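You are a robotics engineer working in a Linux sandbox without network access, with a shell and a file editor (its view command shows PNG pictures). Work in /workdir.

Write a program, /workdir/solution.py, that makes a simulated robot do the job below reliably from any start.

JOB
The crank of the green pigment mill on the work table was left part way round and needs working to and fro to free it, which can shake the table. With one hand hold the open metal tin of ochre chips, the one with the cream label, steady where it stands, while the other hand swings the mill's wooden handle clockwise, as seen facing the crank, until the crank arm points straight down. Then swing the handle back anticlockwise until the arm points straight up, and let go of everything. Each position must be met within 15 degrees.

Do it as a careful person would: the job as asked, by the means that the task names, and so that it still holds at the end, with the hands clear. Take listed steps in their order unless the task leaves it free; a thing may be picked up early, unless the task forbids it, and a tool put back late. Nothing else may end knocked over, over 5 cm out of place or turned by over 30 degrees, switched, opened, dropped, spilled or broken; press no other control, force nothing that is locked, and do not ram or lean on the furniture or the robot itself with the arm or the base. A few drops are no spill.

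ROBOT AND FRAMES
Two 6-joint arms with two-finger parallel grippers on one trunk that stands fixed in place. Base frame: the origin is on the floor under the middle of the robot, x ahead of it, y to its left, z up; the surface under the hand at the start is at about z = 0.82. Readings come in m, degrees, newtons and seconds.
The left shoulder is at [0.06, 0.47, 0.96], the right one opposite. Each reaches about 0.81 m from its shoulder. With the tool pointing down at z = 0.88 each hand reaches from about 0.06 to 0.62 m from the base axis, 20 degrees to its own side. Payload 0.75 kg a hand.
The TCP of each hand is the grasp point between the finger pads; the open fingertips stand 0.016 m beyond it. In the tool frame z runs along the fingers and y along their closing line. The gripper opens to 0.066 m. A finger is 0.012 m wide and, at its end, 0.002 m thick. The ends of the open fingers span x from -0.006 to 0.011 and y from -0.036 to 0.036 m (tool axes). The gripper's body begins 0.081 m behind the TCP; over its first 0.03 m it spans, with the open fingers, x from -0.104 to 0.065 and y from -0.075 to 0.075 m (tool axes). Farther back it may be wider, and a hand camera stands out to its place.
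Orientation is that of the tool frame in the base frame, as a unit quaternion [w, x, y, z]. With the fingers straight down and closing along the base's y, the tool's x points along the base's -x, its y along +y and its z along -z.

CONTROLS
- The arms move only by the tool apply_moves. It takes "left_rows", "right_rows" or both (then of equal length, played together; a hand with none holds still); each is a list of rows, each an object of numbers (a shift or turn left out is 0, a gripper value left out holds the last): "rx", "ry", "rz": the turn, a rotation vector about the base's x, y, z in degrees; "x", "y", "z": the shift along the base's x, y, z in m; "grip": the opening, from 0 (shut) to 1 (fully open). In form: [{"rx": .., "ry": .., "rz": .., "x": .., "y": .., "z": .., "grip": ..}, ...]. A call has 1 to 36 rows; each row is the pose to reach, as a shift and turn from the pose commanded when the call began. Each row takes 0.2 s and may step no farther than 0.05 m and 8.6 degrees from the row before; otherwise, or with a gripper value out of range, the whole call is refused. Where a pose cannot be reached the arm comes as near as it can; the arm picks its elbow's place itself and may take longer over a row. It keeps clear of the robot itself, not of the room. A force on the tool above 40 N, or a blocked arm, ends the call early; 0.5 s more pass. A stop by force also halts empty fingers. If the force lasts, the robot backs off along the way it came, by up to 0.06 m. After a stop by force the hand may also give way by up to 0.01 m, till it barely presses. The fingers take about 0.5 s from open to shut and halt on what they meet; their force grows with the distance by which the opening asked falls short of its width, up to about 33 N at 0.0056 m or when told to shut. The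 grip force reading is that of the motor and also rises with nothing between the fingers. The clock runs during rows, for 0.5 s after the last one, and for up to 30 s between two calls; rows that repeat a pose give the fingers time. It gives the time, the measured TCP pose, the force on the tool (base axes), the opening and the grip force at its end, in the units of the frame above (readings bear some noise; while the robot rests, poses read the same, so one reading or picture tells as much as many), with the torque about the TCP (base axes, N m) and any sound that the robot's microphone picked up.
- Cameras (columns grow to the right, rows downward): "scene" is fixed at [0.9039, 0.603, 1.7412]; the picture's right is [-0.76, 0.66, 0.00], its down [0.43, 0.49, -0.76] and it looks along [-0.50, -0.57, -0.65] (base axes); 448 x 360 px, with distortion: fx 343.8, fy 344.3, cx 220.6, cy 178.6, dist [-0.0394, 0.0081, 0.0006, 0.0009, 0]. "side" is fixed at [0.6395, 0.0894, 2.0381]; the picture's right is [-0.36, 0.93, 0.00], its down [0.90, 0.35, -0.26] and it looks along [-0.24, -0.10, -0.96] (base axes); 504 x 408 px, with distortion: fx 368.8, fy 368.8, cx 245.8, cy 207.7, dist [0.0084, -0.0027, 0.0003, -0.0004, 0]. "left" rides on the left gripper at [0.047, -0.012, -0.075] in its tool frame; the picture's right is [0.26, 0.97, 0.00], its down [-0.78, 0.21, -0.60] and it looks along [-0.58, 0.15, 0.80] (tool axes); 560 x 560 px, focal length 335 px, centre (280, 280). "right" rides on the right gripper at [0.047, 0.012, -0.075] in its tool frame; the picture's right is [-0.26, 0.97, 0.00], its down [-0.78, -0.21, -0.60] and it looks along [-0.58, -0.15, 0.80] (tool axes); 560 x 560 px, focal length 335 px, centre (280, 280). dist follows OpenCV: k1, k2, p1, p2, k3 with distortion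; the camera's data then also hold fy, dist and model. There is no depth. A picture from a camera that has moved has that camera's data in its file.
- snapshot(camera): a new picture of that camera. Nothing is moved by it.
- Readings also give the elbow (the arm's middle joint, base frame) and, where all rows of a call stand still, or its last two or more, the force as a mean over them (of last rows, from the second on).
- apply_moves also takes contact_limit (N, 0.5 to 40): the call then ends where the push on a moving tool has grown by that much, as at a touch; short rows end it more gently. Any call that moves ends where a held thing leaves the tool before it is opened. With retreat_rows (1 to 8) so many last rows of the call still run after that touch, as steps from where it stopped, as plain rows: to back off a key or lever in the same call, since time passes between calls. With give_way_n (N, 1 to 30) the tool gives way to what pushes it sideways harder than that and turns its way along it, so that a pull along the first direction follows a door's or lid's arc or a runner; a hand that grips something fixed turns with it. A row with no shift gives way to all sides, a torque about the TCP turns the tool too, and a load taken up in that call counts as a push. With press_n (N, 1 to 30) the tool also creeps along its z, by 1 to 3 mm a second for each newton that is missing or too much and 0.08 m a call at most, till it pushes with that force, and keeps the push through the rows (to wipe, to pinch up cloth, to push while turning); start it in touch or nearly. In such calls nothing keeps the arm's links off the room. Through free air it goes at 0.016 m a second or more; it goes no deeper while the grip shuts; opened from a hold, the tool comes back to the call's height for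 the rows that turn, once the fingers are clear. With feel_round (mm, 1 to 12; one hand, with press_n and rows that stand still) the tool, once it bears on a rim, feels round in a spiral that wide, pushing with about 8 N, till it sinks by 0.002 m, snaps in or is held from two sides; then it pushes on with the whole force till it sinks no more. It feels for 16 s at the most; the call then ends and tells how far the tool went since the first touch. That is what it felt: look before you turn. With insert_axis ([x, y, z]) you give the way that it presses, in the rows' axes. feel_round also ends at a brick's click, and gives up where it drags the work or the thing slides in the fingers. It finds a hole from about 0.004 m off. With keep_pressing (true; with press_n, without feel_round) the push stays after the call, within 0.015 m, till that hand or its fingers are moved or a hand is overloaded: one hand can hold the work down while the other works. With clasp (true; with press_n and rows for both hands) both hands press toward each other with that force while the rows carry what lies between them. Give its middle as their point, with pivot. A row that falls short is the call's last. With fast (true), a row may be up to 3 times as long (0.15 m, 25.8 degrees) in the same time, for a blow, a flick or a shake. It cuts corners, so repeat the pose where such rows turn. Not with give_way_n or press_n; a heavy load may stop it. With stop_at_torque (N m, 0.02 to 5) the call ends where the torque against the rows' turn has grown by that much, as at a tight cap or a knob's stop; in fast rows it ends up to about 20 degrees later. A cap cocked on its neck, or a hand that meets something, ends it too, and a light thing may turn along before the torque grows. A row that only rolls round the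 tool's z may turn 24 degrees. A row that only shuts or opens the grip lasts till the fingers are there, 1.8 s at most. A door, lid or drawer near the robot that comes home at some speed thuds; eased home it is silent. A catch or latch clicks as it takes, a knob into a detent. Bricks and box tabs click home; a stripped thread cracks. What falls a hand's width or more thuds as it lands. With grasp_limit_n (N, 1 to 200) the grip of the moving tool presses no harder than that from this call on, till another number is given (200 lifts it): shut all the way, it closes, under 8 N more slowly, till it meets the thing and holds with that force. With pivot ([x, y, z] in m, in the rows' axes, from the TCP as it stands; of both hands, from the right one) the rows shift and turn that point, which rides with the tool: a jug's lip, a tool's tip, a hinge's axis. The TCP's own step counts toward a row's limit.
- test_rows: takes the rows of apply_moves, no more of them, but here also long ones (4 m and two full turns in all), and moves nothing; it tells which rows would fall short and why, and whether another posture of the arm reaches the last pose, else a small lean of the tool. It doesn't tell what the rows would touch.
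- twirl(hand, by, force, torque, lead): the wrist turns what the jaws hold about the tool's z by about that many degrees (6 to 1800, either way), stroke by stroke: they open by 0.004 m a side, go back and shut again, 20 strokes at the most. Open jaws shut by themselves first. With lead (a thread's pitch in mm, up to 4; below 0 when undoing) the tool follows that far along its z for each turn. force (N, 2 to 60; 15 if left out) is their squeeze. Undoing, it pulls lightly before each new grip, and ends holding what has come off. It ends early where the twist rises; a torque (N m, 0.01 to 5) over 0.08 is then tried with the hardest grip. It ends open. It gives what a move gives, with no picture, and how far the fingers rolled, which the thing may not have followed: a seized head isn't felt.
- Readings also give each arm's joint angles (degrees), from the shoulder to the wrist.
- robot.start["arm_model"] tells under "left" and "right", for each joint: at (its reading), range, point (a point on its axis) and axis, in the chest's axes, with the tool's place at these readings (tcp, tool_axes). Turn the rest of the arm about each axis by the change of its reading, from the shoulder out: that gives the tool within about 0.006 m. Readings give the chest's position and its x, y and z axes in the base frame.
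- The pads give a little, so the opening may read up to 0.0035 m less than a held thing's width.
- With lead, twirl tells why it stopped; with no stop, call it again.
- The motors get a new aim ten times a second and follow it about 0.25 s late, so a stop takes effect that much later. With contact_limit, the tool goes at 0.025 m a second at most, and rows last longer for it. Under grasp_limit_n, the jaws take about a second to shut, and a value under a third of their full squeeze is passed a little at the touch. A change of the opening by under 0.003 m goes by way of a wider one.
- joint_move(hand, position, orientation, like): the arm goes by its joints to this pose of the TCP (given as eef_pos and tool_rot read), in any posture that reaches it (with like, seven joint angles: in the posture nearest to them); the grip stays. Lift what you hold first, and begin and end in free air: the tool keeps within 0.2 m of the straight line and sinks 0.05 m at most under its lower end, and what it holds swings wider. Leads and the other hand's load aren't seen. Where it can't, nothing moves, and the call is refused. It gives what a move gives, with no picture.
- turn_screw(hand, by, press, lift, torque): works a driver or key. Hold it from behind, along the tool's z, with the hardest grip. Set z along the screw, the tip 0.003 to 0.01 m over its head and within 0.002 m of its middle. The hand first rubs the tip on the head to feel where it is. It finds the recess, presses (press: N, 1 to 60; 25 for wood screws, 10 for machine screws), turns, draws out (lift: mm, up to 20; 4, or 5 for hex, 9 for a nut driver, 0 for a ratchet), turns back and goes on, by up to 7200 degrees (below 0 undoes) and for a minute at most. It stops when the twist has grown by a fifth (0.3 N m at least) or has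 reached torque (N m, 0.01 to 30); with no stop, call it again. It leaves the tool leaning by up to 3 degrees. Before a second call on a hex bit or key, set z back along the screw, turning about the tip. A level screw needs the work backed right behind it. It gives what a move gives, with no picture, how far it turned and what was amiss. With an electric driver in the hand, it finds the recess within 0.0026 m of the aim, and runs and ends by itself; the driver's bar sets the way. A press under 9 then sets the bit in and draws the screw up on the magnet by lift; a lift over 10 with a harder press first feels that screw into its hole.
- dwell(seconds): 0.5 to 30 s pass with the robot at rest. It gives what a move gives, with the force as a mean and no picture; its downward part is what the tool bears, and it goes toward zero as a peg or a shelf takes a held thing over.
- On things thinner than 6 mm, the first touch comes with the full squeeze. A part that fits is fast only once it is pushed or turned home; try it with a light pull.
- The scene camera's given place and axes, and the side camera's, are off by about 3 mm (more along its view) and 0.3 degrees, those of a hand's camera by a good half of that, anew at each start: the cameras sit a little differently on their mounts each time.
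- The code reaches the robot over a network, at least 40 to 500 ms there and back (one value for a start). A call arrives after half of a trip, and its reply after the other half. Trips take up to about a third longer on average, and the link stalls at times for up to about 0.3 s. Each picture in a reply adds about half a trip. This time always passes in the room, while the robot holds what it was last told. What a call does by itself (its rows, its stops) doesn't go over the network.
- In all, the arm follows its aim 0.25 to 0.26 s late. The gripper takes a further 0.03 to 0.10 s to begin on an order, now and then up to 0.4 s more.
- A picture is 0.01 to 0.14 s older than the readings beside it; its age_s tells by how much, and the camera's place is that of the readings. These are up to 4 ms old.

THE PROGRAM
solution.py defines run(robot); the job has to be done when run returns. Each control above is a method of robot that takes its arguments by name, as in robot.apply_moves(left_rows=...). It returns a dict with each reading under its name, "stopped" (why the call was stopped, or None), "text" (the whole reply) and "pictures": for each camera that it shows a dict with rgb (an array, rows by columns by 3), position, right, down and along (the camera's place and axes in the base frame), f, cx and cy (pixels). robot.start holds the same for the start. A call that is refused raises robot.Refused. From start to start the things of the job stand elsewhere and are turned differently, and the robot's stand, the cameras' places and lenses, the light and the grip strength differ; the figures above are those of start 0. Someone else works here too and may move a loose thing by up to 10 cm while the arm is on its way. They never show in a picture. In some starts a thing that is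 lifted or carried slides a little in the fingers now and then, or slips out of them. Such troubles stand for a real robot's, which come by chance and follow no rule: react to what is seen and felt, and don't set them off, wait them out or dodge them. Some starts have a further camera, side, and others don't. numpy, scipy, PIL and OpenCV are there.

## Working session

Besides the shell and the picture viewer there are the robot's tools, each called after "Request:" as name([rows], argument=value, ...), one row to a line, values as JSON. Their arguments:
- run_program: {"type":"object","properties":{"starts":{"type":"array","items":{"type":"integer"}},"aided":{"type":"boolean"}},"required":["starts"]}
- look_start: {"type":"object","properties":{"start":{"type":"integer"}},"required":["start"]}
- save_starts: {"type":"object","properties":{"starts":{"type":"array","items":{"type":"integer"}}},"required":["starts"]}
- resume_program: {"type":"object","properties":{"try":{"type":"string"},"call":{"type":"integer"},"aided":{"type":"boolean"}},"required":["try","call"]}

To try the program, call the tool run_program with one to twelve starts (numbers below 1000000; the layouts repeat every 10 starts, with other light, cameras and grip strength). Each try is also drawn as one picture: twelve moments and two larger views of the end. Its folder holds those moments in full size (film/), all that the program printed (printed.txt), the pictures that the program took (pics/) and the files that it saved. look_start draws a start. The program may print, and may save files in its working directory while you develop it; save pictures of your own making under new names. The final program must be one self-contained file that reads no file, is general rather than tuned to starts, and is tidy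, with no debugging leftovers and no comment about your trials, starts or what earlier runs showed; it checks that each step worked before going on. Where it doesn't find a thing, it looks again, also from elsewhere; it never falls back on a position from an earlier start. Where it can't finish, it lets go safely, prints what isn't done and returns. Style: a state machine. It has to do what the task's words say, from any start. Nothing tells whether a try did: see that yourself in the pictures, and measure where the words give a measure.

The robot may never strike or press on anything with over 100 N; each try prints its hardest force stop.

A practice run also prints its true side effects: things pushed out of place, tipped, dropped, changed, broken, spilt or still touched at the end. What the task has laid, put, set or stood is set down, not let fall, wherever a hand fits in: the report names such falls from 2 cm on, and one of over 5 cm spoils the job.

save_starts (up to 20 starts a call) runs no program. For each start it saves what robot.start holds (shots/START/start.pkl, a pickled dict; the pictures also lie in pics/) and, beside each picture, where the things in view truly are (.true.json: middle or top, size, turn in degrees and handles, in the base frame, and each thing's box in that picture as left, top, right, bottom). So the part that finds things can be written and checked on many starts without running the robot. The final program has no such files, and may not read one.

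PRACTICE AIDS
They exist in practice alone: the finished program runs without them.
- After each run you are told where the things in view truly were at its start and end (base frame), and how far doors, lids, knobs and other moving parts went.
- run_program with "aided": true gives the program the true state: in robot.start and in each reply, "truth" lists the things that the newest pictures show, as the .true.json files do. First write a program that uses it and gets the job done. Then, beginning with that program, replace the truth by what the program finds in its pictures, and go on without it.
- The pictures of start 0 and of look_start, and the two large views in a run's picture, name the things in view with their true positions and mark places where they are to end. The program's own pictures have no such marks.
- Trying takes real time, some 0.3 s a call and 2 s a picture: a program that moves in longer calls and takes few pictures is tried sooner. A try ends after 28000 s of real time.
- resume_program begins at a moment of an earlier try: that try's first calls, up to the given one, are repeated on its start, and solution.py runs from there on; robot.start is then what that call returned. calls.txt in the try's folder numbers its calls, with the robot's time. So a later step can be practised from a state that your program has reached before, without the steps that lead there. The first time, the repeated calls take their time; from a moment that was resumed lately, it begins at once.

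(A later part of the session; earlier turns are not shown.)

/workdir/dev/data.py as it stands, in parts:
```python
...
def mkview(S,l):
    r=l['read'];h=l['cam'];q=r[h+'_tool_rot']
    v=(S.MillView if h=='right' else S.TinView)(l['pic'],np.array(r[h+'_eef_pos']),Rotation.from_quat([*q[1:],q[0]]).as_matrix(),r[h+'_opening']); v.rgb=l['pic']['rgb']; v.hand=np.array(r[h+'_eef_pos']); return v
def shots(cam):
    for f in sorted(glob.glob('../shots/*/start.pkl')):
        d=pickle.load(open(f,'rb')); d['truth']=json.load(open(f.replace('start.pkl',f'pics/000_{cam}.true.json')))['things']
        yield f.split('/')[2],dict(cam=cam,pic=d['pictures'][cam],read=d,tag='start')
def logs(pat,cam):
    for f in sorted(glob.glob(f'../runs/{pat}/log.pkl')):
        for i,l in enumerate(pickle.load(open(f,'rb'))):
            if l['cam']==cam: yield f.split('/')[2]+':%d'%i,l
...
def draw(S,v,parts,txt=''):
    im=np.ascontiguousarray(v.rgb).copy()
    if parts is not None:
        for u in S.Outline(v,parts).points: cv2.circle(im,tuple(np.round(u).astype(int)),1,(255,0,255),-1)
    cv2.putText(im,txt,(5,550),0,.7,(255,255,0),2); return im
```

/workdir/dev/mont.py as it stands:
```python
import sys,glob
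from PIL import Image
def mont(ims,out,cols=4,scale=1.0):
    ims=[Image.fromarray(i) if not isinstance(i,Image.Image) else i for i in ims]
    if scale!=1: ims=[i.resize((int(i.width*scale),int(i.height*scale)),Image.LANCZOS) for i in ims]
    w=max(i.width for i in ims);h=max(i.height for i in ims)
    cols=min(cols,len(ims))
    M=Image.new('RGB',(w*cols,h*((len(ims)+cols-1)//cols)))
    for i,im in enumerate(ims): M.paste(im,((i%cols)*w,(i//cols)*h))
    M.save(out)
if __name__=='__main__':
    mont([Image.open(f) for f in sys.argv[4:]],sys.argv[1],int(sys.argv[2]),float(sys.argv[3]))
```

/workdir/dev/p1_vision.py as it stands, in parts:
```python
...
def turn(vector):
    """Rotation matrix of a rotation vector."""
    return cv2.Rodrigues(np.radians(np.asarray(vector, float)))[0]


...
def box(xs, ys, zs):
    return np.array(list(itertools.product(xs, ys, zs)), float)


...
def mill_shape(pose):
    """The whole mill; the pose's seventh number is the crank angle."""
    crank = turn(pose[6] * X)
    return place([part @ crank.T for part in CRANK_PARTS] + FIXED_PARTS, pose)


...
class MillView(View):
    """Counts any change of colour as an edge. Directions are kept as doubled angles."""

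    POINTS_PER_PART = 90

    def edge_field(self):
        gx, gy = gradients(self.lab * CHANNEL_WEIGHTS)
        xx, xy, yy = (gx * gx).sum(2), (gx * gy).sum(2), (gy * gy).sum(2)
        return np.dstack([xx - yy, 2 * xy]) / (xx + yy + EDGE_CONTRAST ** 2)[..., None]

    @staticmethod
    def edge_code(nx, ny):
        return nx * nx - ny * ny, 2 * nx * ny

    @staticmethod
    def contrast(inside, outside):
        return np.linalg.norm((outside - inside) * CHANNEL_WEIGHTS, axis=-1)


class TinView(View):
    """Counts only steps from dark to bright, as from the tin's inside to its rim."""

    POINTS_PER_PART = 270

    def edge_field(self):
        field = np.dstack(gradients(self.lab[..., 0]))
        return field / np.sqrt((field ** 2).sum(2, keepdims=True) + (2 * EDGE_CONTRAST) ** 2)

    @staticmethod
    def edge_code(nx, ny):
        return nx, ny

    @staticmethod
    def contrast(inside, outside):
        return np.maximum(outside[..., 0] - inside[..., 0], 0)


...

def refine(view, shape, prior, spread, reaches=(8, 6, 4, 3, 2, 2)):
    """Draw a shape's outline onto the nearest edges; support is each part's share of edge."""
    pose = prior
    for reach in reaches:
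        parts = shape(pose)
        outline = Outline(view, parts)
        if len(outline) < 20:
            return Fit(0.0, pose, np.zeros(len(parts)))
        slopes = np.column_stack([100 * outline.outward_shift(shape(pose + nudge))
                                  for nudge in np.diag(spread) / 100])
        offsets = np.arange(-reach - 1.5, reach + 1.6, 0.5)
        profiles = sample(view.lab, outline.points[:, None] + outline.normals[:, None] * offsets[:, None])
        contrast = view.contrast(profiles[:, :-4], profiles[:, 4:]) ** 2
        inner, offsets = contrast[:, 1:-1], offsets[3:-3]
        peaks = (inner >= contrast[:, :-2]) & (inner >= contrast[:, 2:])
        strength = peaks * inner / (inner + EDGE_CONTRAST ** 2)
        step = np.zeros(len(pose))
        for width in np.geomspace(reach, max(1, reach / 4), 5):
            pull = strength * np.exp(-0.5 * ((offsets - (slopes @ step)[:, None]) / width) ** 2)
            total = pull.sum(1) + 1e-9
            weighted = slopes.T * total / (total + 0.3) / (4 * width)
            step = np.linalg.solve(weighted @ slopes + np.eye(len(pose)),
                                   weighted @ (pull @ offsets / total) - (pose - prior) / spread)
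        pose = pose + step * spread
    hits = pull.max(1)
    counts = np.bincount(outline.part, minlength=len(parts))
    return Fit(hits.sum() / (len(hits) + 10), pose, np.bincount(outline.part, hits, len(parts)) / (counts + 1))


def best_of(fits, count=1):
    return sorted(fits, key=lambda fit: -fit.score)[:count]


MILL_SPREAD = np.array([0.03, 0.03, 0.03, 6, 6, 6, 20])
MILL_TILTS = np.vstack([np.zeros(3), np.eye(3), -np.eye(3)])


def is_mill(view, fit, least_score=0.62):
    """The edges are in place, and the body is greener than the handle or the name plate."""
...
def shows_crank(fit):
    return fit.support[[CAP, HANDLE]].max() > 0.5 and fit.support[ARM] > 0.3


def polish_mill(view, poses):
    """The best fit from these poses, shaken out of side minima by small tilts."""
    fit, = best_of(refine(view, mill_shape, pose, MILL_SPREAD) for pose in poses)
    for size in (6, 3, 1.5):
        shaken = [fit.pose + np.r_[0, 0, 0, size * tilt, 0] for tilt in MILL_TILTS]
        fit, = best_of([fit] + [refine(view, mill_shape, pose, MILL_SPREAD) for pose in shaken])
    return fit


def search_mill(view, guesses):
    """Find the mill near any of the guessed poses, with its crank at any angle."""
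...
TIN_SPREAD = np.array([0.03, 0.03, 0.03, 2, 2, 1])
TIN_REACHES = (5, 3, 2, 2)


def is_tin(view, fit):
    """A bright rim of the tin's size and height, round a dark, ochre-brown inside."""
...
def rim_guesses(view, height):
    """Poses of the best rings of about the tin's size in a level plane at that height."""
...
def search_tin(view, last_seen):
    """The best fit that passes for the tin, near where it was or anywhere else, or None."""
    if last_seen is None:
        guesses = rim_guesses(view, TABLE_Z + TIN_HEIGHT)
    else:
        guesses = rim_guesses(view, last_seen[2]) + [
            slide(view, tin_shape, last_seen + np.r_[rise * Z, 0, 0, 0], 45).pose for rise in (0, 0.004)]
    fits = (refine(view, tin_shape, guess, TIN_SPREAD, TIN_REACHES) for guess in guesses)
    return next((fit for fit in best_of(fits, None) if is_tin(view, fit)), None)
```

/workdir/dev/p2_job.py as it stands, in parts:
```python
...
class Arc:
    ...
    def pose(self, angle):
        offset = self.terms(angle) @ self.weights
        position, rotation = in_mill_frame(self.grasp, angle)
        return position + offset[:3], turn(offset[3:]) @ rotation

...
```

```bash
cd /workdir/dev; export OMP_NUM_THREADS=1; python3 - <<'EOF'
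s=open('p1_vision.py').read()
def rep(a,b):
    global s
    assert s.count(a)==1,(a,s.count(a))
    s=s.replace(a,b)
rep('''def polish_mill(view, poses):
    """The best fit from these poses, shaken out of side minima by small tilts."""
    fit, = best_of(refine(view, mill_shape, pose, MILL_SPREAD) for pose in poses)
    for size in (6, 3, 1.5):
        shaken = [fit.pose + np.r_[0, 0, 0, size * tilt, 0] for tilt in MILL_TILTS]
        fit, = best_of([fit] + [refine(view, mill_shape, pose, MILL_SPREAD) for pose in shaken])
    return fit
''','''def fit_mill(view, poses):
    fit, = best_of(refine(view, mill_shape, pose, MILL_SPREAD) for pose in poses)
    return polish(view, mill_shape, fit, MILL_SPREAD)
''')
s=s.replace('polish_mill','fit_mill')
rep('''MILL_TILTS = np.vstack([np.zeros(3), np.eye(3), -np.eye(3)])
''','')
rep('''MILL_SPREAD = np''','''def polish(view, shape, fit, spread):
    """Shake a fit out of side minima by small tilts."""
    tilts = np.eye(len(spread))[3:6]
    for size in (6, 3, 1.5):
        shaken = [fit.pose, *(fit.pose + size * tilts), *(fit.pose - size * tilts)]
        fit, = best_of([fit] + [refine(view, shape, pose, spread) for pose in shaken])
    return fit


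MILL_SPREAD = np''')
rep("def refine(view, shape, prior, spread, reaches=(8, 6, 4, 3, 2, 2)):","def refine(view, shape, prior, spread):")
rep("for reach in reaches:","for reach in view.REACHES:")
rep("    POINTS_PER_PART = 90\n","    POINTS_PER_PART = 90\n    REACHES = (8, 6, 4, 3, 2, 2)\n")
rep("    POINTS_PER_PART = 270\n","    POINTS_PER_PART = 270\n    REACHES = (5, 3, 2, 2)\n")
rep("TIN_REACHES = (5, 3, 2, 2)\n","")
rep('''    fits = (refine(view, tin_shape, guess, TIN_SPREAD, TIN_REACHES) for guess in guesses)
    return next((fit for fit in best_of(fits, None) if is_tin(view, fit)), None)
''','''    fits = best_of((refine(view, tin_shape, guess, TIN_SPREAD) for guess in guesses), 8)
    polished = (polish(view, tin_shape, fit, TIN_SPREAD) for fit in fits)
    return next((fit for fit in polished if is_tin(view, fit)), None)
''')
open('p1_vision.py','w').write(s)
EOF
cat > t15.py <<'EOF'
import sys,numpy as np,cv2,time,glob
import p1_vision as S
from data import *
from multiprocessing import Pool
def one(run):
    last=None;out=[]
    for n,l in logs(run,'left'):
        v=mkview(S,l)
        if v.hand[2]>1.1: last=None
        t=time.process_time(); f=S.search_tin(v,last); t=time.process_time()-t
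        op=l['read']['left_opening']
        q=l['read']['left_tool_rot'];R=Rotation.from_quat([*q[1:],q[0]]).as_matrix()
        if f is None: out.append('None'); continue
        last=f.pose
        ax=np.degrees(S.turn(f.pose[3:6])[:,2]@R)[:2]
        out.append('%s%.2f(%+.1f %+.1f|%+.1f %+.1f)'%('*' if op<.01 else '',f.score,*f.pose[3:5],*ax))
    tt=[t['tilt'] for t in l['read'].get('truth',[]) if t['name']=='ochre tin']
    return '%s %s %s %.1fs'%(run,' '.join(out),tt,t)
if __name__=='__main__':
    runs=[f.split('/')[2] for p in sys.argv[1:] for f in sorted(glob.glob(f'../runs/{p}/log.pkl'))]
    for r in Pool().map(one,runs): print(r)
EOF
nproc; python3 t15.py '015*' '014*' '013*' 011_start102 011_start106
```

```text
1
015_start100 0.84(-0.0 +0.3|-0.0 +0.6) 0.90(-0.8 +1.2|-1.2 +0.8) 0.91(-0.8 +1.1|-0.3 +0.4) 0.89(-0.7 +1.2|+0.2 +0.1) *0.84(-0.6 +1.0|+0.6 -0.4) *0.85(-0.5 +1.1|+0.5 -0.5) *0.85(-0.4 +1.1|+0.4 -0.6) [1] 0.5s
015_start102 0.83(+4.8 -0.2|+0.5 -4.2) 0.84(+5.2 -0.8|-2.9 -4.3) 0.81(+3.3 -0.7|+0.3 -0.1) 0.91(+3.0 -1.4|-0.6 +0.7) 0.88(+3.0 -1.5|-0.4 +0.2) *0.83(+3.1 -2.3|+0.4 -0.7) *0.83(+4.7 -2.7|-0.5 -2.1) *0.84(+4.6 -2.7|-0.4 -1.9) *0.84(+4.6 -2.8|-0.3 -2.1) [2] 0.5s
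015_start104 0.85(+0.6 +1.7|-1.3 -0.2) 0.88(+1.3 +0.8|-1.7 -1.3) 0.89(+0.5 -0.1|+1.0 -0.4) 0.90(+1.1 -0.3|+0.0 -0.6) 0.90(+1.2 -0.4|+0.4 -0.2) *0.78(+1.2 -0.4|+0.3 +0.0) *0.79(-0.9 -3.1|+3.6 -0.6) *0.81(-1.0 -2.7|+3.4 -0.3) [1] 0.5s
015_start109 0.81(+0.8 -0.7|+0.7 -0.3) 0.86(+1.1 -2.1|+0.5 -1.6) 0.86(+0.7 -2.6|+1.0 -0.9) 0.90(+0.7 -1.6|-0.7 +0.5) 0.88(+0.8 -1.6|-0.4 +0.1) *0.83(+0.9 -1.8|+0.5 -0.0) *0.84(+0.9 -1.8|+0.4 -0.2) *0.84(+2.0 -1.5|-0.5 -1.1) [0] 0.5s
015_start119 0.83(+0.7 -0.9|+1.0 -0.3) 0.89(+1.1 -1.9|+0.3 -2.1) 0.91(+0.7 -1.8|+0.3 -0.3) 0.92(+0.7 -1.9|+0.2 +0.0) 0.91(+0.8 -1.8|+0.3 +0.2) *0.81(+2.2 -1.9|-0.2 -1.3) *0.81(+3.1 -1.7|-0.9 -2.1) *0.82(+2.4 -1.8|-0.4 -1.3) [1] 0.5s
015_start6 0.74(-0.0 -0.0|+0.0 +0.6) 0.87(-1.3 +0.8|+0.6 +1.1) 0.90(-2.1 +0.6|+0.8 +0.9) 0.91(-2.2 +0.6|+1.0 +0.6) 0.93(-2.0 +0.5|-1.1 -0.5) 0.91(-1.9 +0.4|-0.3 -0.6) *0.81(-1.9 +0.3|+0.1 -0.5) *0.81(-1.8 +0.3|+0.2 -0.6) *0.82(-1.8 +0.7|-0.1 -0.3) [0] 0.5s
015_start8 0.83(+0.8 +0.2|-0.4 -0.1) 0.84(+2.0 -0.4|-0.7 -2.2) 0.84(+0.7 -0.8|+0.8 +0.2) 0.91(+0.7 -0.0|-0.9 +0.8) *0.82(+3.7 -0.9|-1.9 -2.2) *0.83(+3.4 -0.9|-1.8 -2.1) *0.82(+2.8 -0.8|-1.5 -1.5) [2] 0.5s
015_start9 0.81(+0.6 -0.7|+0.6 -0.1) 0.88(+0.7 -1.9|+0.6 -1.6) 0.86(+0.5 -2.4|+0.9 -0.4) 0.88(+0.6 -1.4|-0.3 +0.1) *0.78(-2.8 -6.9|+6.0 +0.2) *0.78(-6.2 -12.1|+12.3 +0.3) *0.79(-3.8 -11.3|+10.3 -1.2) [0] 0.5s
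014_start100 0.84(+0.1 +0.4|-0.3 +0.3) 0.90(-0.9 +1.1|-0.7 +0.8) 0.90(-0.9 +1.1|-0.3 +0.6) 0.88(-0.6 +1.3|-0.1 -0.1) *0.82(-0.9 +0.8|+0.7 -0.1) *0.81(+0.9 +0.7|-0.2 -1.7) *0.83(+0.8 +0.8|-0.1 -1.5) [2] 0.5s
014_start102 0.83(+5.3 -0.3|+0.6 -4.7) 0.84(+5.5 -0.6|-2.8 -4.3) 0.82(+2.9 -2.4|+1.3 -0.7) 0.91(+3.0 -1.6|-0.3 +1.0) 0.90(+3.1 -1.6|-0.1 +0.3) *0.83(+2.8 -1.8|+0.7 -0.2) *0.84(+3.4 -1.9|+0.4 -0.6) *0.84(+4.5 -2.1|-0.1 -1.5) [2] 0.5s
014_start104 0.85(+0.8 +1.7|-1.5 -0.2) 0.88(+1.4 +0.6|-1.3 -1.5) 0.89(+0.9 -0.2|+0.1 -0.4) 0.91(+1.0 -0.4|-0.4 -0.4) 0.88(+1.2 -0.4|-0.3 +0.1) *0.81(+0.4 +0.1|+0.6 +0.9) *0.81(+0.5 +0.0|+0.5 +0.9) *0.81(+0.5 -0.0|+0.7 +0.6) [0] 0.4s
014_start109 0.82(+0.8 -0.7|+0.7 -0.4) 0.86(+1.2 -2.2|+0.6 -2.0) 0.87(+0.4 -2.4|+0.6 -0.7) 0.88(+0.3 -1.7|-0.4 +0.5) 0.89(+0.4 -1.8|+0.2 +0.0) *0.85(+0.2 -1.6|+0.3 +0.3) *0.85(+0.0 -1.7|+0.4 +0.3) *0.85(+0.3 -1.5|+0.3 +0.3) [0] 0.4s
014_start119 0.84(+0.8 -1.1|+1.2 -0.4) 0.89(+0.7 -1.9|+0.3 -1.7) 0.91(+0.3 -1.9|+0.0 -0.5) 0.91(+0.3 -1.9|+0.4 -0.0) 0.91(+0.5 -2.1|+0.7 -0.1) *0.82(-1.5 -6.9|+5.8 -1.3) *0.83(-3.3 -6.6|+6.5 -0.0) *0.84(-3.2 -6.6|+6.4 -0.1) [2] 0.4s
014_start6 0.75(-0.2 -0.0|+0.0 +0.7) 0.87(-1.9 +0.7|+1.1 +1.1) 0.91(-2.1 +0.7|+0.5 +1.0) 0.91(-1.8 +0.8|+0.3 +0.6) 0.92(-2.0 +0.8|-0.5 -0.5) 0.92(-1.9 +0.7|-0.2 -0.1) *0.81(-1.9 +0.8|-0.0 -0.0) *0.81(-0.5 +0.7|-1.0 -1.0) *0.82(-1.3 +0.6|-0.4 -0.5) [0] 0.4s
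014_start8 0.83(+1.9 +0.0|+0.2 -1.3) 0.84(+2.4 -1.0|-0.9 -2.7) 0.82(+0.7 -1.3|+0.9 -0.0) 0.91(+0.7 -0.0|-1.0 +1.0) *0.82(+1.3 -0.6|-0.5 -0.1) *0.82(+1.7 -0.7|-0.8 -0.5) *0.82(+1.7 -0.8|-0.7 -0.3) [2] 0.4s
014_start9 0.83(+0.9 -0.7|+0.7 -0.4) 0.88(+0.6 -2.0|+0.5 -1.7) 0.87(+0.5 -2.1|+0.8 -0.5) 0.89(+0.5 -1.6|-0.1 -0.3) 0.85(+0.6 -1.6|+0.1 +0.3) *0.77(-0.6 -11.2|+8.9 -3.9) *0.79(-9.7 -11.0|+13.5 +3.8) *0.81(-4.7 -11.0|+11.2 +0.3) [1] 0.4s
013_start103 0.84(-2.0 +0.6|-0.4 +2.7) 0.87(-1.4 +0.9|-0.5 +0.6) 0.90(-1.9 +0.6|+0.3 +1.0) 0.87(-1.4 +0.7|-0.5 +0.4) *0.80(-1.5 +0.8|-0.0 +0.1) *0.80(-1.6 +0.6|+0.1 +0.1) *0.80(-1.7 +0.6|+0.1 +0.2) [0] 0.4s
013_start107 0.84(+0.9 +1.9|-1.6 -0.5) 0.84(+1.1 +0.5|-0.2 -0.9) 0.82(+0.9 +0.4|-0.1 -0.5) 0.81(+0.8 +1.4|-1.0 +1.1) *0.79(+0.9 +0.5|-0.3 +0.4) *0.79(+1.2 +0.5|-0.5 +0.1) *0.79(+1.3 +0.6|-0.7 +0.1) [2] 0.4s
013_start109 0.81(+2.0 -0.6|+0.7 -1.5) 0.86(+1.2 -1.6|+0.2 -1.4) 0.88(+0.8 -2.3|+1.2 -0.9) 0.88(+0.8 -1.4|-0.7 +0.3) 0.88(+0.7 -1.6|+0.2 +0.0) *0.84(+0.6 -1.6|+0.2 +0.2) *0.84(+0.5 -1.6|+0.3 +0.2) *0.85(+0.6 -1.5|+0.2 +0.0) [1] 0.4s
013_start119 0.83(+0.8 -1.1|+1.2 -0.4) 0.89(+0.9 -1.7|+0.1 -1.5) 0.91(+0.5 -1.9|+0.2 -0.8) 0.90(+0.6 -1.7|+0.2 +0.2) 0.91(+0.7 -1.9|+0.5 +0.2) *0.83(+0.6 -7.6|+5.1 -3.1) *0.83(-1.1 -9.8|+7.9 -2.8) *0.83(-1.5 -9.0|+7.4 -2.0) *0.84(-0.3 -8.6|+6.3 -2.8) [2] 0.4s
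013_start4 0.82(+1.4 +1.1|-1.0 -0.8) 0.81(+3.1 +0.4|-2.5 -2.2) 0.80(+1.5 -2.1|+2.0 -1.4) 0.90(+0.9 -0.1|-0.4 +1.7) *0.79(-2.7 -6.2|+6.4 -0.1) *0.81(-8.5 -8.7|+12.2 +2.0) *0.81(-8.7 -9.1|+12.7 +2.5) [3] 0.4s
013_start6 0.74(-2.7 +1.4|-1.4 +3.1) 0.87(-0.9 +0.6|+0.5 +0.8) 0.90(-2.3 +0.9|+0.3 +1.2) 0.91(-2.1 +0.8|+0.3 +0.7) 0.92(-2.0 +0.6|-0.3 -0.2) *0.85(-1.8 +0.8|-0.4 -0.5) *0.86(-1.8 +0.7|-0.4 -0.5) *0.87(-1.9 +0.7|-0.3 -0.5) [0] 0.4s
011_start102 0.83(+4.0 -0.4|+0.6 -3.4) 0.85(+5.3 -0.8|-2.8 -4.0) 0.82(+3.5 -2.2|+1.2 -1.0) 0.90(+3.0 -1.4|-0.9 +0.2) 0.87(+3.0 -1.4|+0.2 +0.4) *0.83(+4.4 -2.2|+0.2 -1.4) *0.84(+5.5 -2.3|-0.2 -2.4) *0.85(+5.0 -2.2|+0.0 -2.0) [] 0.4s
011_start106 0.65(+0.0 +1.6|-1.3 +0.5) 0.86(-2.0 +0.7|+1.2 +1.1) 0.88(-2.2 +0.7|-0.5 +1.1) 0.89(-2.1 +0.7|+0.5 +0.3) 0.88(-2.1 +0.6|-0.2 -0.2) *0.75(-1.8 +0.4|-0.4 -0.3) *0.75(-1.8 +0.5|-0.5 -0.4) *0.75(-3.3 +0.5|+0.5 +0.6) [] 0.3s
```

```bash
cd /workdir/dev; export OMP_NUM_THREADS=1; python3 - <<'EOF'
s=open('p1_vision.py').read()
def rep(a,b):
    global s
    assert s.count(a)==1,(a,s.count(a))
    s=s.replace(a,b)
rep("for fit in polished if is_tin","for fit in itertools.chain(fits, polished) if is_tin")
open('p1_vision.py','w').write(s)
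EOF
cat > t10.py <<'EOF'
import sys,numpy as np,cv2,itertools,time
import p1_vision as S
from data import *
T=[];F=[]
for n,l in itertools.chain(shots('left'),logs('00[789]*','left'),logs('01[345]*','left')):
    v=mkview(S,l)
    if v.hand[2]<1.1: continue
    t=[t for t in l['read'].get('truth',[]) if t['name']=='ochre tin']
    fits=S.best_of([S.refine(v,S.tin_shape,g,S.TIN_SPREAD) for g in S.rim_guesses(v,0.905)],None)
    near=lambda f: t and np.linalg.norm(f.pose[:2]-t[0]['centre'][:2])<0.06
    bad=[S.polish(v,S.tin_shape,f,S.TIN_SPREAD) for f in [f for f in fits if not near(f)][:8]]
    t0=time.process_time(); f=S.search_tin(v,None); t0=time.process_time()-t0
    T.append((round(f.score,2) if f else 0,n,bool(t),bool(f and near(f)),round(t0,1)))
    F+= [(round(f.score,2),bool(S.is_tin(v,f._replace(score=1))),n) for f in bad if f.score>0.3 and not near(f)]
for x in sorted(T)[:20]: print(x)
print([x for x in T if x[0] and not x[3]])
print(sorted(F)[::-1][:10]); print([f for f in sorted(F)[::-1] if f[1]][:10])
EOF
python3 t10.py
```

```text
(0, '14', True, False, 0.8)
(0, '16', True, False, 0.7)
(0, '17', True, False, 0.7)
(0, '4', True, False, 0.8)
(0, '6', True, False, 0.9)
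(0, '7', True, False, 0.9)
(np.float64(0.73), '013_start6:7', True, True, 0.2)
(np.float64(0.73), '014_start6:7', True, True, 0.3)
(np.float64(0.73), '015_start6:8', True, True, 0.3)
(np.float64(0.74), '009_start6:6', True, True, 0.2)
(np.float64(0.74), '12', True, True, 0.2)
(np.float64(0.74), '2', True, True, 0.2)
(np.float64(0.76), '009_start1:6', True, True, 0.3)
(np.float64(0.78), '014_start102:7', True, True, 0.2)
(np.float64(0.78), '1', True, True, 0.2)
(np.float64(0.78), '11', True, True, 0.2)
(np.float64(0.78), '8', True, True, 0.3)
(np.float64(0.79), '015_start102:7', True, True, 0.3)
(np.float64(0.8), '013_start109:7', True, True, 0.2)
(np.float64(0.8), '015_start109:7', True, True, 0.3)
[]
[(np.float64(0.44), False, '13'), (np.float64(0.43), False, '013_start6:7'), (np.float64(0.41), True, '015_start102:7'), (np.float64(0.41), True, '015_start102:7'), (np.float64(0.41), False, '014_start102:7'), (np.float64(0.41), False, '014_start102:7'), (np.float64(0.41), False, '013_start6:7'), (np.float64(0.41), False, '013_start103:7'), (np.float64(0.4), True, '15'), (np.float64(0.4), False, '15')]
[(np.float64(0.41), True, '015_start102:7'), (np.float64(0.41), True, '015_start102:7'), (np.float64(0.4), True, '15'), (np.float64(0.39), True, '18'), (np.float64(0.39), True, '18'), (np.float64(0.39), True, '12'), (np.float64(0.39), True, '014_start102:7'), (np.float64(0.38), True, '15'), (np.float64(0.37), True, '015_start100:7'), (np.float64(0.37), True, '014_start100:7')]
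```

```bash
cd /workdir/dev; grep -B2 -A5 "mill #.* False" ../runs/01[345]*/trace.txt | grep -vE "true" | cut -c9-200; echo; cat ../runs/01[1345]*/trace.txt | grep "mill #" | awk '{print $4}' | sort | uniq -c
```

```text
013_start107/trace.txt-   r t 15.0 p [0.5999, -0.3013, 1.1173] F [-4.7, -4.7, 3.5] M [0.15, 0.33, 0.25] op 0.066 0.1 q [  33   21    0   98 -124   67   16] 
013_start107/trace.txt:     mill #5 False 0.70 [0.  0.8 0.4 0.  0.7 0.8 0. ] [ 789. -251. 1003.] [-3.1 -2.3  0.1 45.2]
013_start107/trace.txt-   r t 16.9 p [0.5997, -0.2779, 1.0935] F [-13.8, -10.9, 2.2] M [-0.04, 0.22, 0.4] op 0.066 0.1 q [  36   26    0   95 -121   71   12] 
013_start107/trace.txt-     mill #6 True 0.73 [0.9 0.8 0.7 0.8 0.7 0.8 0. ] [ 790. -249. 1004.] [-3.  -1.9  0.3 45.3]
013_start107/trace.txt-   r t 19.5 p [0.5974, -0.2406, 1.115] F [8.2, 6.5, -0.2] M [0.16, -0.26, -0.26] op 0.066 0.1 q [  35   27    0   98 -142   72  -17] 

013_start119/trace.txt-   r t 84.9 p [0.7326, -0.2587, 0.9852] F [-22.1, -11.0, 3.0] M [-0.09, -0.21, -0.27] op 0.0661 0.0 q [  28   48    0   65 -110   42   56] 
013_start119/trace.txt:     mill #25 False 0.62 [0.6 0.6 0.5 0.7 0.6 0.8 0.6] [ 828. -181.  998.] [ -4.1  -2.6   2.6 101.9]
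013_start119/trace.txt-     mill #25 True 0.62 [0.6 0.6 0.5 0.7 0.6 0.8 0.6] [ 828. -181.  998.] [ -4.1  -2.6   2.6 102. ]
013_start119/trace.txt-   r t 87.5 p [0.7339, -0.2631, 0.9843] F [-21.4, -11.5, 3.1] M [0.02, 0.1, 0.38] op 0.0661 0.1 q [  28   48    0   64 -108   42   53] 
013_start119/trace.txt:     mill #26 False 0.62 [0.6 0.6 0.6 0.7 0.6 0.8 0.6] [ 828. -181.  998.] [ -4.1  -2.5   2.5 101.8]
013_start119/trace.txt-     mill #26 True 0.62 [0.6 0.6 0.6 0.8 0.6 0.8 0.6] [ 828. -181.  998.] [ -4.1  -2.5   2.5 101.8]
013_start119/trace.txt-   r t 91.0 p [0.7342, -0.264, 0.9841] F [-14.0, -5.3, 2.1] M [-0.19, -0.25, -0.25] op 0.022 21.4 q [  27   48    0   64 -108   42   53] 
013_start119/trace.txt-STATE swing_up
013_start119/trace.txt-     aim 101.8 angle 101.0 off [2.5 0.7 0.2] [102.2]
013_start119/trace.txt-   r t 92.7 p [0.7336, -0.2662, 1.0057] F [-20.2, -9.7, -0.3] M [0.31, 0.21, 0.17] op 0.0213 21.3 q [  28   48    0   63 -113   47   34] 

014_start8/trace.txt-   r t 17.1 p [0.5935, -0.2133, 1.103] F [2.5, 1.2, 3.3] M [0.11, 0.19, 0.17] op 0.0661 0.1 q [  43   31    0   84 -112   71    8] 
014_start8/trace.txt:     mill #5 False 0.69 [0.  0.8 0.7 0.  0.7 0.8 0. ] [ 781. -158.  988.] [ 0.1  0.2 -0.1 45.5]
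014_start8/trace.txt:     mill #5 False 0.70 [0.  0.8 0.6 0.  0.7 0.8 0. ] [ 780. -158.  988.] [ 0.2  0.1 -0.1 45.3]
014_start8/trace.txt-   r t 19.7 p [0.5932, -0.1896, 1.0823] F [-11.2, -13.4, 1.0] M [-0.07, 0.08, 0.34] op 0.0661 0.1 q [  45   36    0   78 -110   74    4] 
014_start8/trace.txt-     mill #6 True 0.74 [0.9 0.8 0.7 0.5 0.7 0.8 0. ] [ 782. -158.  988.] [ 0.3  0.4  0.4 45.3]
014_start8/trace.txt-   r t 22.9 p [0.5942, -0.1542, 1.093] F [8.1, 8.6, -1.7] M [0.13, -0.17, -0.29] op 0.0661 0.0 q [  44   37    0   83 -131   72  -25] 

015_start6/trace.txt-   r t 17.1 p [0.6423, -0.2653, 1.1044] F [-9.7, -7.1, 1.4] M [0.18, 0.25, 0.19] op 0.0661 0.1 q [  34   31    0   82 -116   64   10] 
015_start6/trace.txt:     mill #5 False 0.71 [0.  0.8 0.6 0.  0.7 0.8 0. ] [ 832. -208.  991.] [ 0.4  0.1  0.1 45.9]
015_start6/trace.txt-   r t 19.6 p [0.6429, -0.2426, 1.0849] F [-16.4, -13.0, -0.4] M [-0.05, 0.07, 0.28] op 0.0661 0.0 q [  37   36    0   77 -114   67    7] 
015_start6/trace.txt-     mill #6 True 0.74 [0.8 0.7 0.7 0.4 0.7 0.8 0. ] [ 833. -208.  991.] [ 0.5  0.   0.3 45.8]
015_start6/trace.txt-   r t 22.8 p [0.646, -0.2078, 1.1015] F [9.3, 8.5, -0.3] M [0.15, -0.16, -0.28] op 0.0661 0.0 q [  35   37    0   80 -137   66  -21] 

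      5 0.62
      1 0.63
      8 0.64
     11 0.65
      9 0.66
     10 0.67
      7 0.68
      9 0.69
     12 0.70
     17 0.71
     11 0.72
     27 0.73
     41 0.74
     48 0.75
     48 0.76
     49 0.77
     30 0.78
     30 0.79
     19 0.80
     15 0.81
      8 0.82
      3 0.83
```

```bash
cd /workdir/dev; export OMP_NUM_THREADS=1; cat > t16.py <<'EOF'
import sys,re,numpy as np,cv2
import p1_vision as S
from data import *
ims=[]
for spec in sys.argv[2:]:
    run,ids=spec.split(':'); ids=list(map(int,ids.split(','))) if ids else None
    tr=open(f'../runs/{run}/trace.txt').read()
    for n,l in logs(run,'right'):
        i=int(n.split(':')[1])
        if ids and i not in ids: continue
        m=re.findall(r'mill #%d (\w+) (\S+) \[.*?\] \[(.*?)\] \[(.*?)\]'%i,tr)[-1]
        pose=np.r_[np.array(m[2].split(),float)/1000,np.array(m[3].split(),float)]
        v=mkview(S,l); im=draw(S,v,S.mill_shape(pose),n[4:]+' '+m[0]+m[1])
        cs,_=cv2.findContours(v.fingers,cv2.RETR_LIST,cv2.CHAIN_APPROX_SIMPLE); cv2.drawContours(im,cs,-1,(0,255,0),1); ims.append(im)
mont(ims,'../pics/a.png',4,float(sys.argv[1]))
EOF
python3 t16.py 0.8 014_start8:5,6 015_start119:
```

```text
(no output)
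```

View /workdir/pics/a.png

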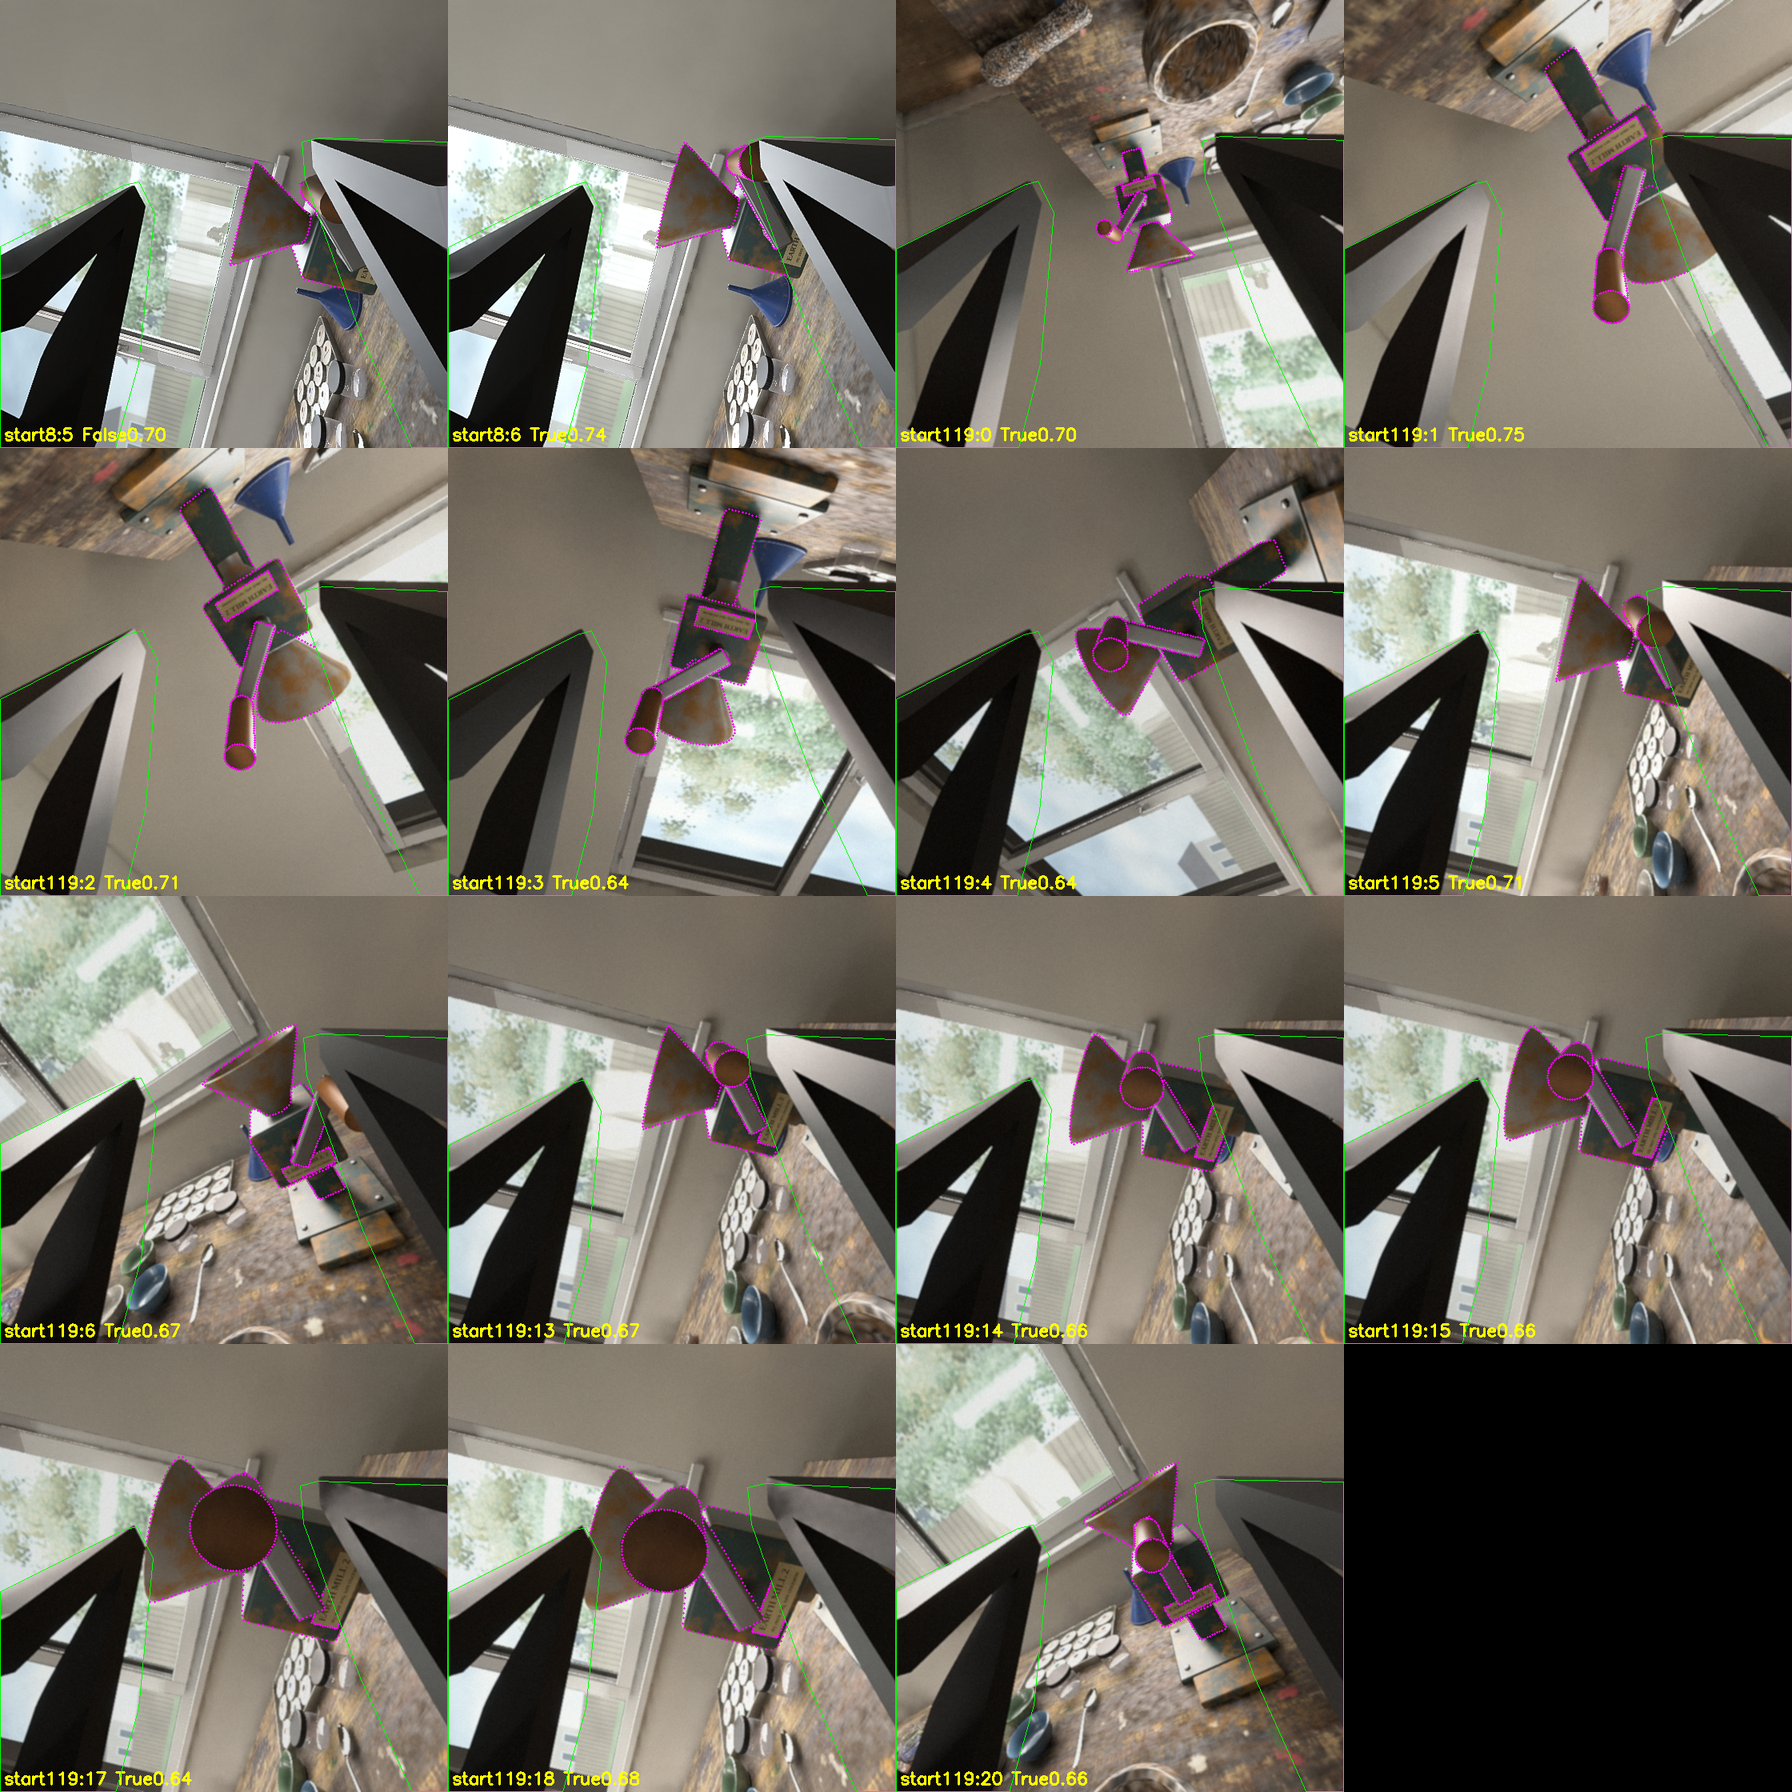

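```bash
cd /workdir/dev; export OMP_NUM_THREADS=1; cat > t17.py <<'EOF'
# false mill fits: guesses far from the true mill; and true fits in degraded pictures
import sys,re,numpy as np,cv2,time
import p1_vision as S
from data import *
rng=np.random.default_rng(0)
def pose_of(run,i):
    m=re.findall(r'mill #%d (\w+) (\S+) \[.*?\] \[(.*?)\] \[(.*?)\]'%i,open(f'../runs/{run}/trace.txt').read())[-1]
    return np.r_[np.array(m[2].split(),float)/1000,np.array(m[3].split(),float)]
def first(v,y):
    piv=S.box(np.arange(0.66,0.95,0.04),y+np.array([-0.09,0,0.09]),[0.992])
    return S.search_mill(v,[np.r_[p,r*S.X] for p in piv for r in(-4,0,4)])
def desc(v,f,p): return '%.2f%s%s[%.0fmm %.0f]'%(f.score,'c' if S.is_mill(v,f._replace(score=1)) else '',"k" if S.shows_crank(f) else '',1000*np.linalg.norm(f.pose[:3]-p[:3]),f.pose[6]-p[6])
for n,l in logs('011*','right'):
    run,i=n.split(':'); i=int(i)
    if i: continue
    p=pose_of(run,0); v=mkview(S,l); y=v.hand[1]
    out=[desc(v,first(v,p[1]+d),p) for d in(-0.3,-0.22,0.22,0.3)]
    rgb=l['pic']['rgb']; o2=[]
    for gain,blur,noise in((1,0.01,0),(0.7,1.0,3),(0.55,1.4,4),(1.35,1.0,3)):
        l['pic']['rgb']=np.clip(cv2.GaussianBlur(rgb*float(gain),(0,0),blur)+rng.normal(0,noise,rgb.shape),0,255).astype(np.uint8)
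        v=mkview(S,l); o2.append(desc(v,first(v,y),p))
    print(run,*out,'|',*o2,flush=True)
EOF
python3 t17.py
```

```text
011_start100 0.26[176mm -95] 0.41c[148mm -137] 0.47[320mm 52] 0.55[387mm 195] | 0.77ck[0mm -0] 0.64ck[0mm 0] 0.57ck[2mm 1] 0.73ck[0mm 0]
011_start101 0.24[230mm 43] 0.37c[146mm -135] 0.43[333mm 49] 0.45[406mm 40] | 0.69ck[0mm -0] 0.58ck[0mm 0] 0.51ck[1mm 0] 0.65ck[1mm -0]
011_start102 0.22[122mm 208] 0.45k[228mm -112] 0.49[261mm 41] 0.53k[261mm 49] | 0.81ck[1mm -0] 0.68ck[1mm -0] 0.57ck[1mm 0] 0.76ck[1mm -0]
011_start103 0.25[212mm 204] 0.43c[133mm -1] 0.53k[349mm 49] 0.53k[352mm 49] | 0.79ck[0mm -0] 0.68ck[0mm 0] 0.59ck[1mm 0] 0.74ck[1mm -0]
011_start104 0.31k[182mm 210] 0.29[90mm 210] 0.46k[241mm 30] 0.44[220mm 40] | 0.80ck[1mm -0] 0.71ck[1mm 0] 0.61ck[0mm 0] 0.77ck[1mm -0]
011_start105 0.21[169mm -89] 0.41c[155mm -133] 0.53[275mm 211] 0.53[264mm -143] | 0.79ck[0mm -0] 0.66ck[1mm 0] 0.56ck[1mm -0] 0.73ck[0mm 0]
011_start106 0.28[137mm 218] 0.36ck[93mm -20] 0.53[269mm -138] 0.53[278mm 193] | 0.75ck[1mm -0] 0.64ck[1mm -0] 0.55ck[0mm 0] 0.73ck[2mm -1]
011_start107 0.27[136mm 240] 0.43c[174mm -126] 0.54k[243mm 196] 0.49[281mm 36] | 0.80ck[0mm 0] 0.67ck[0mm -0] 0.57ck[0mm 1] 0.77ck[0mm 0]
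011_start108 0.30[389mm 42] 0.29[153mm -82] 0.51k[303mm 46] 0.51k[304mm 46] | 0.76ck[1mm 0] 0.66ck[1mm 0] 0.58ck[1mm 1] 0.69ck[1mm 0]
011_start109 0.27[177mm 218] 0.29[94mm 219] 0.45k[269mm 34] 0.42[272mm 47] | 0.80ck[1mm 0] 0.68ck[2mm -0] 0.56ck[2mm 0] 0.77ck[2mm -0]
011_start116 0.28c[128mm -113] 0.42ck[93mm -21] 0.52[262mm 212] 0.54[260mm 215] | 0.81ck[0mm 0] 0.70ck[1mm -0] 0.58ck[1mm -0] 0.73ck[1mm 0]
011_start119 0.23[168mm 215] 0.33[101mm -83] 0.39k[270mm 39] 0.40[244mm 207] | 0.69ck[1mm 0] 0.55ck[2mm 0] 0.51ck[6mm 1] 0.68ck[1mm 0]
```

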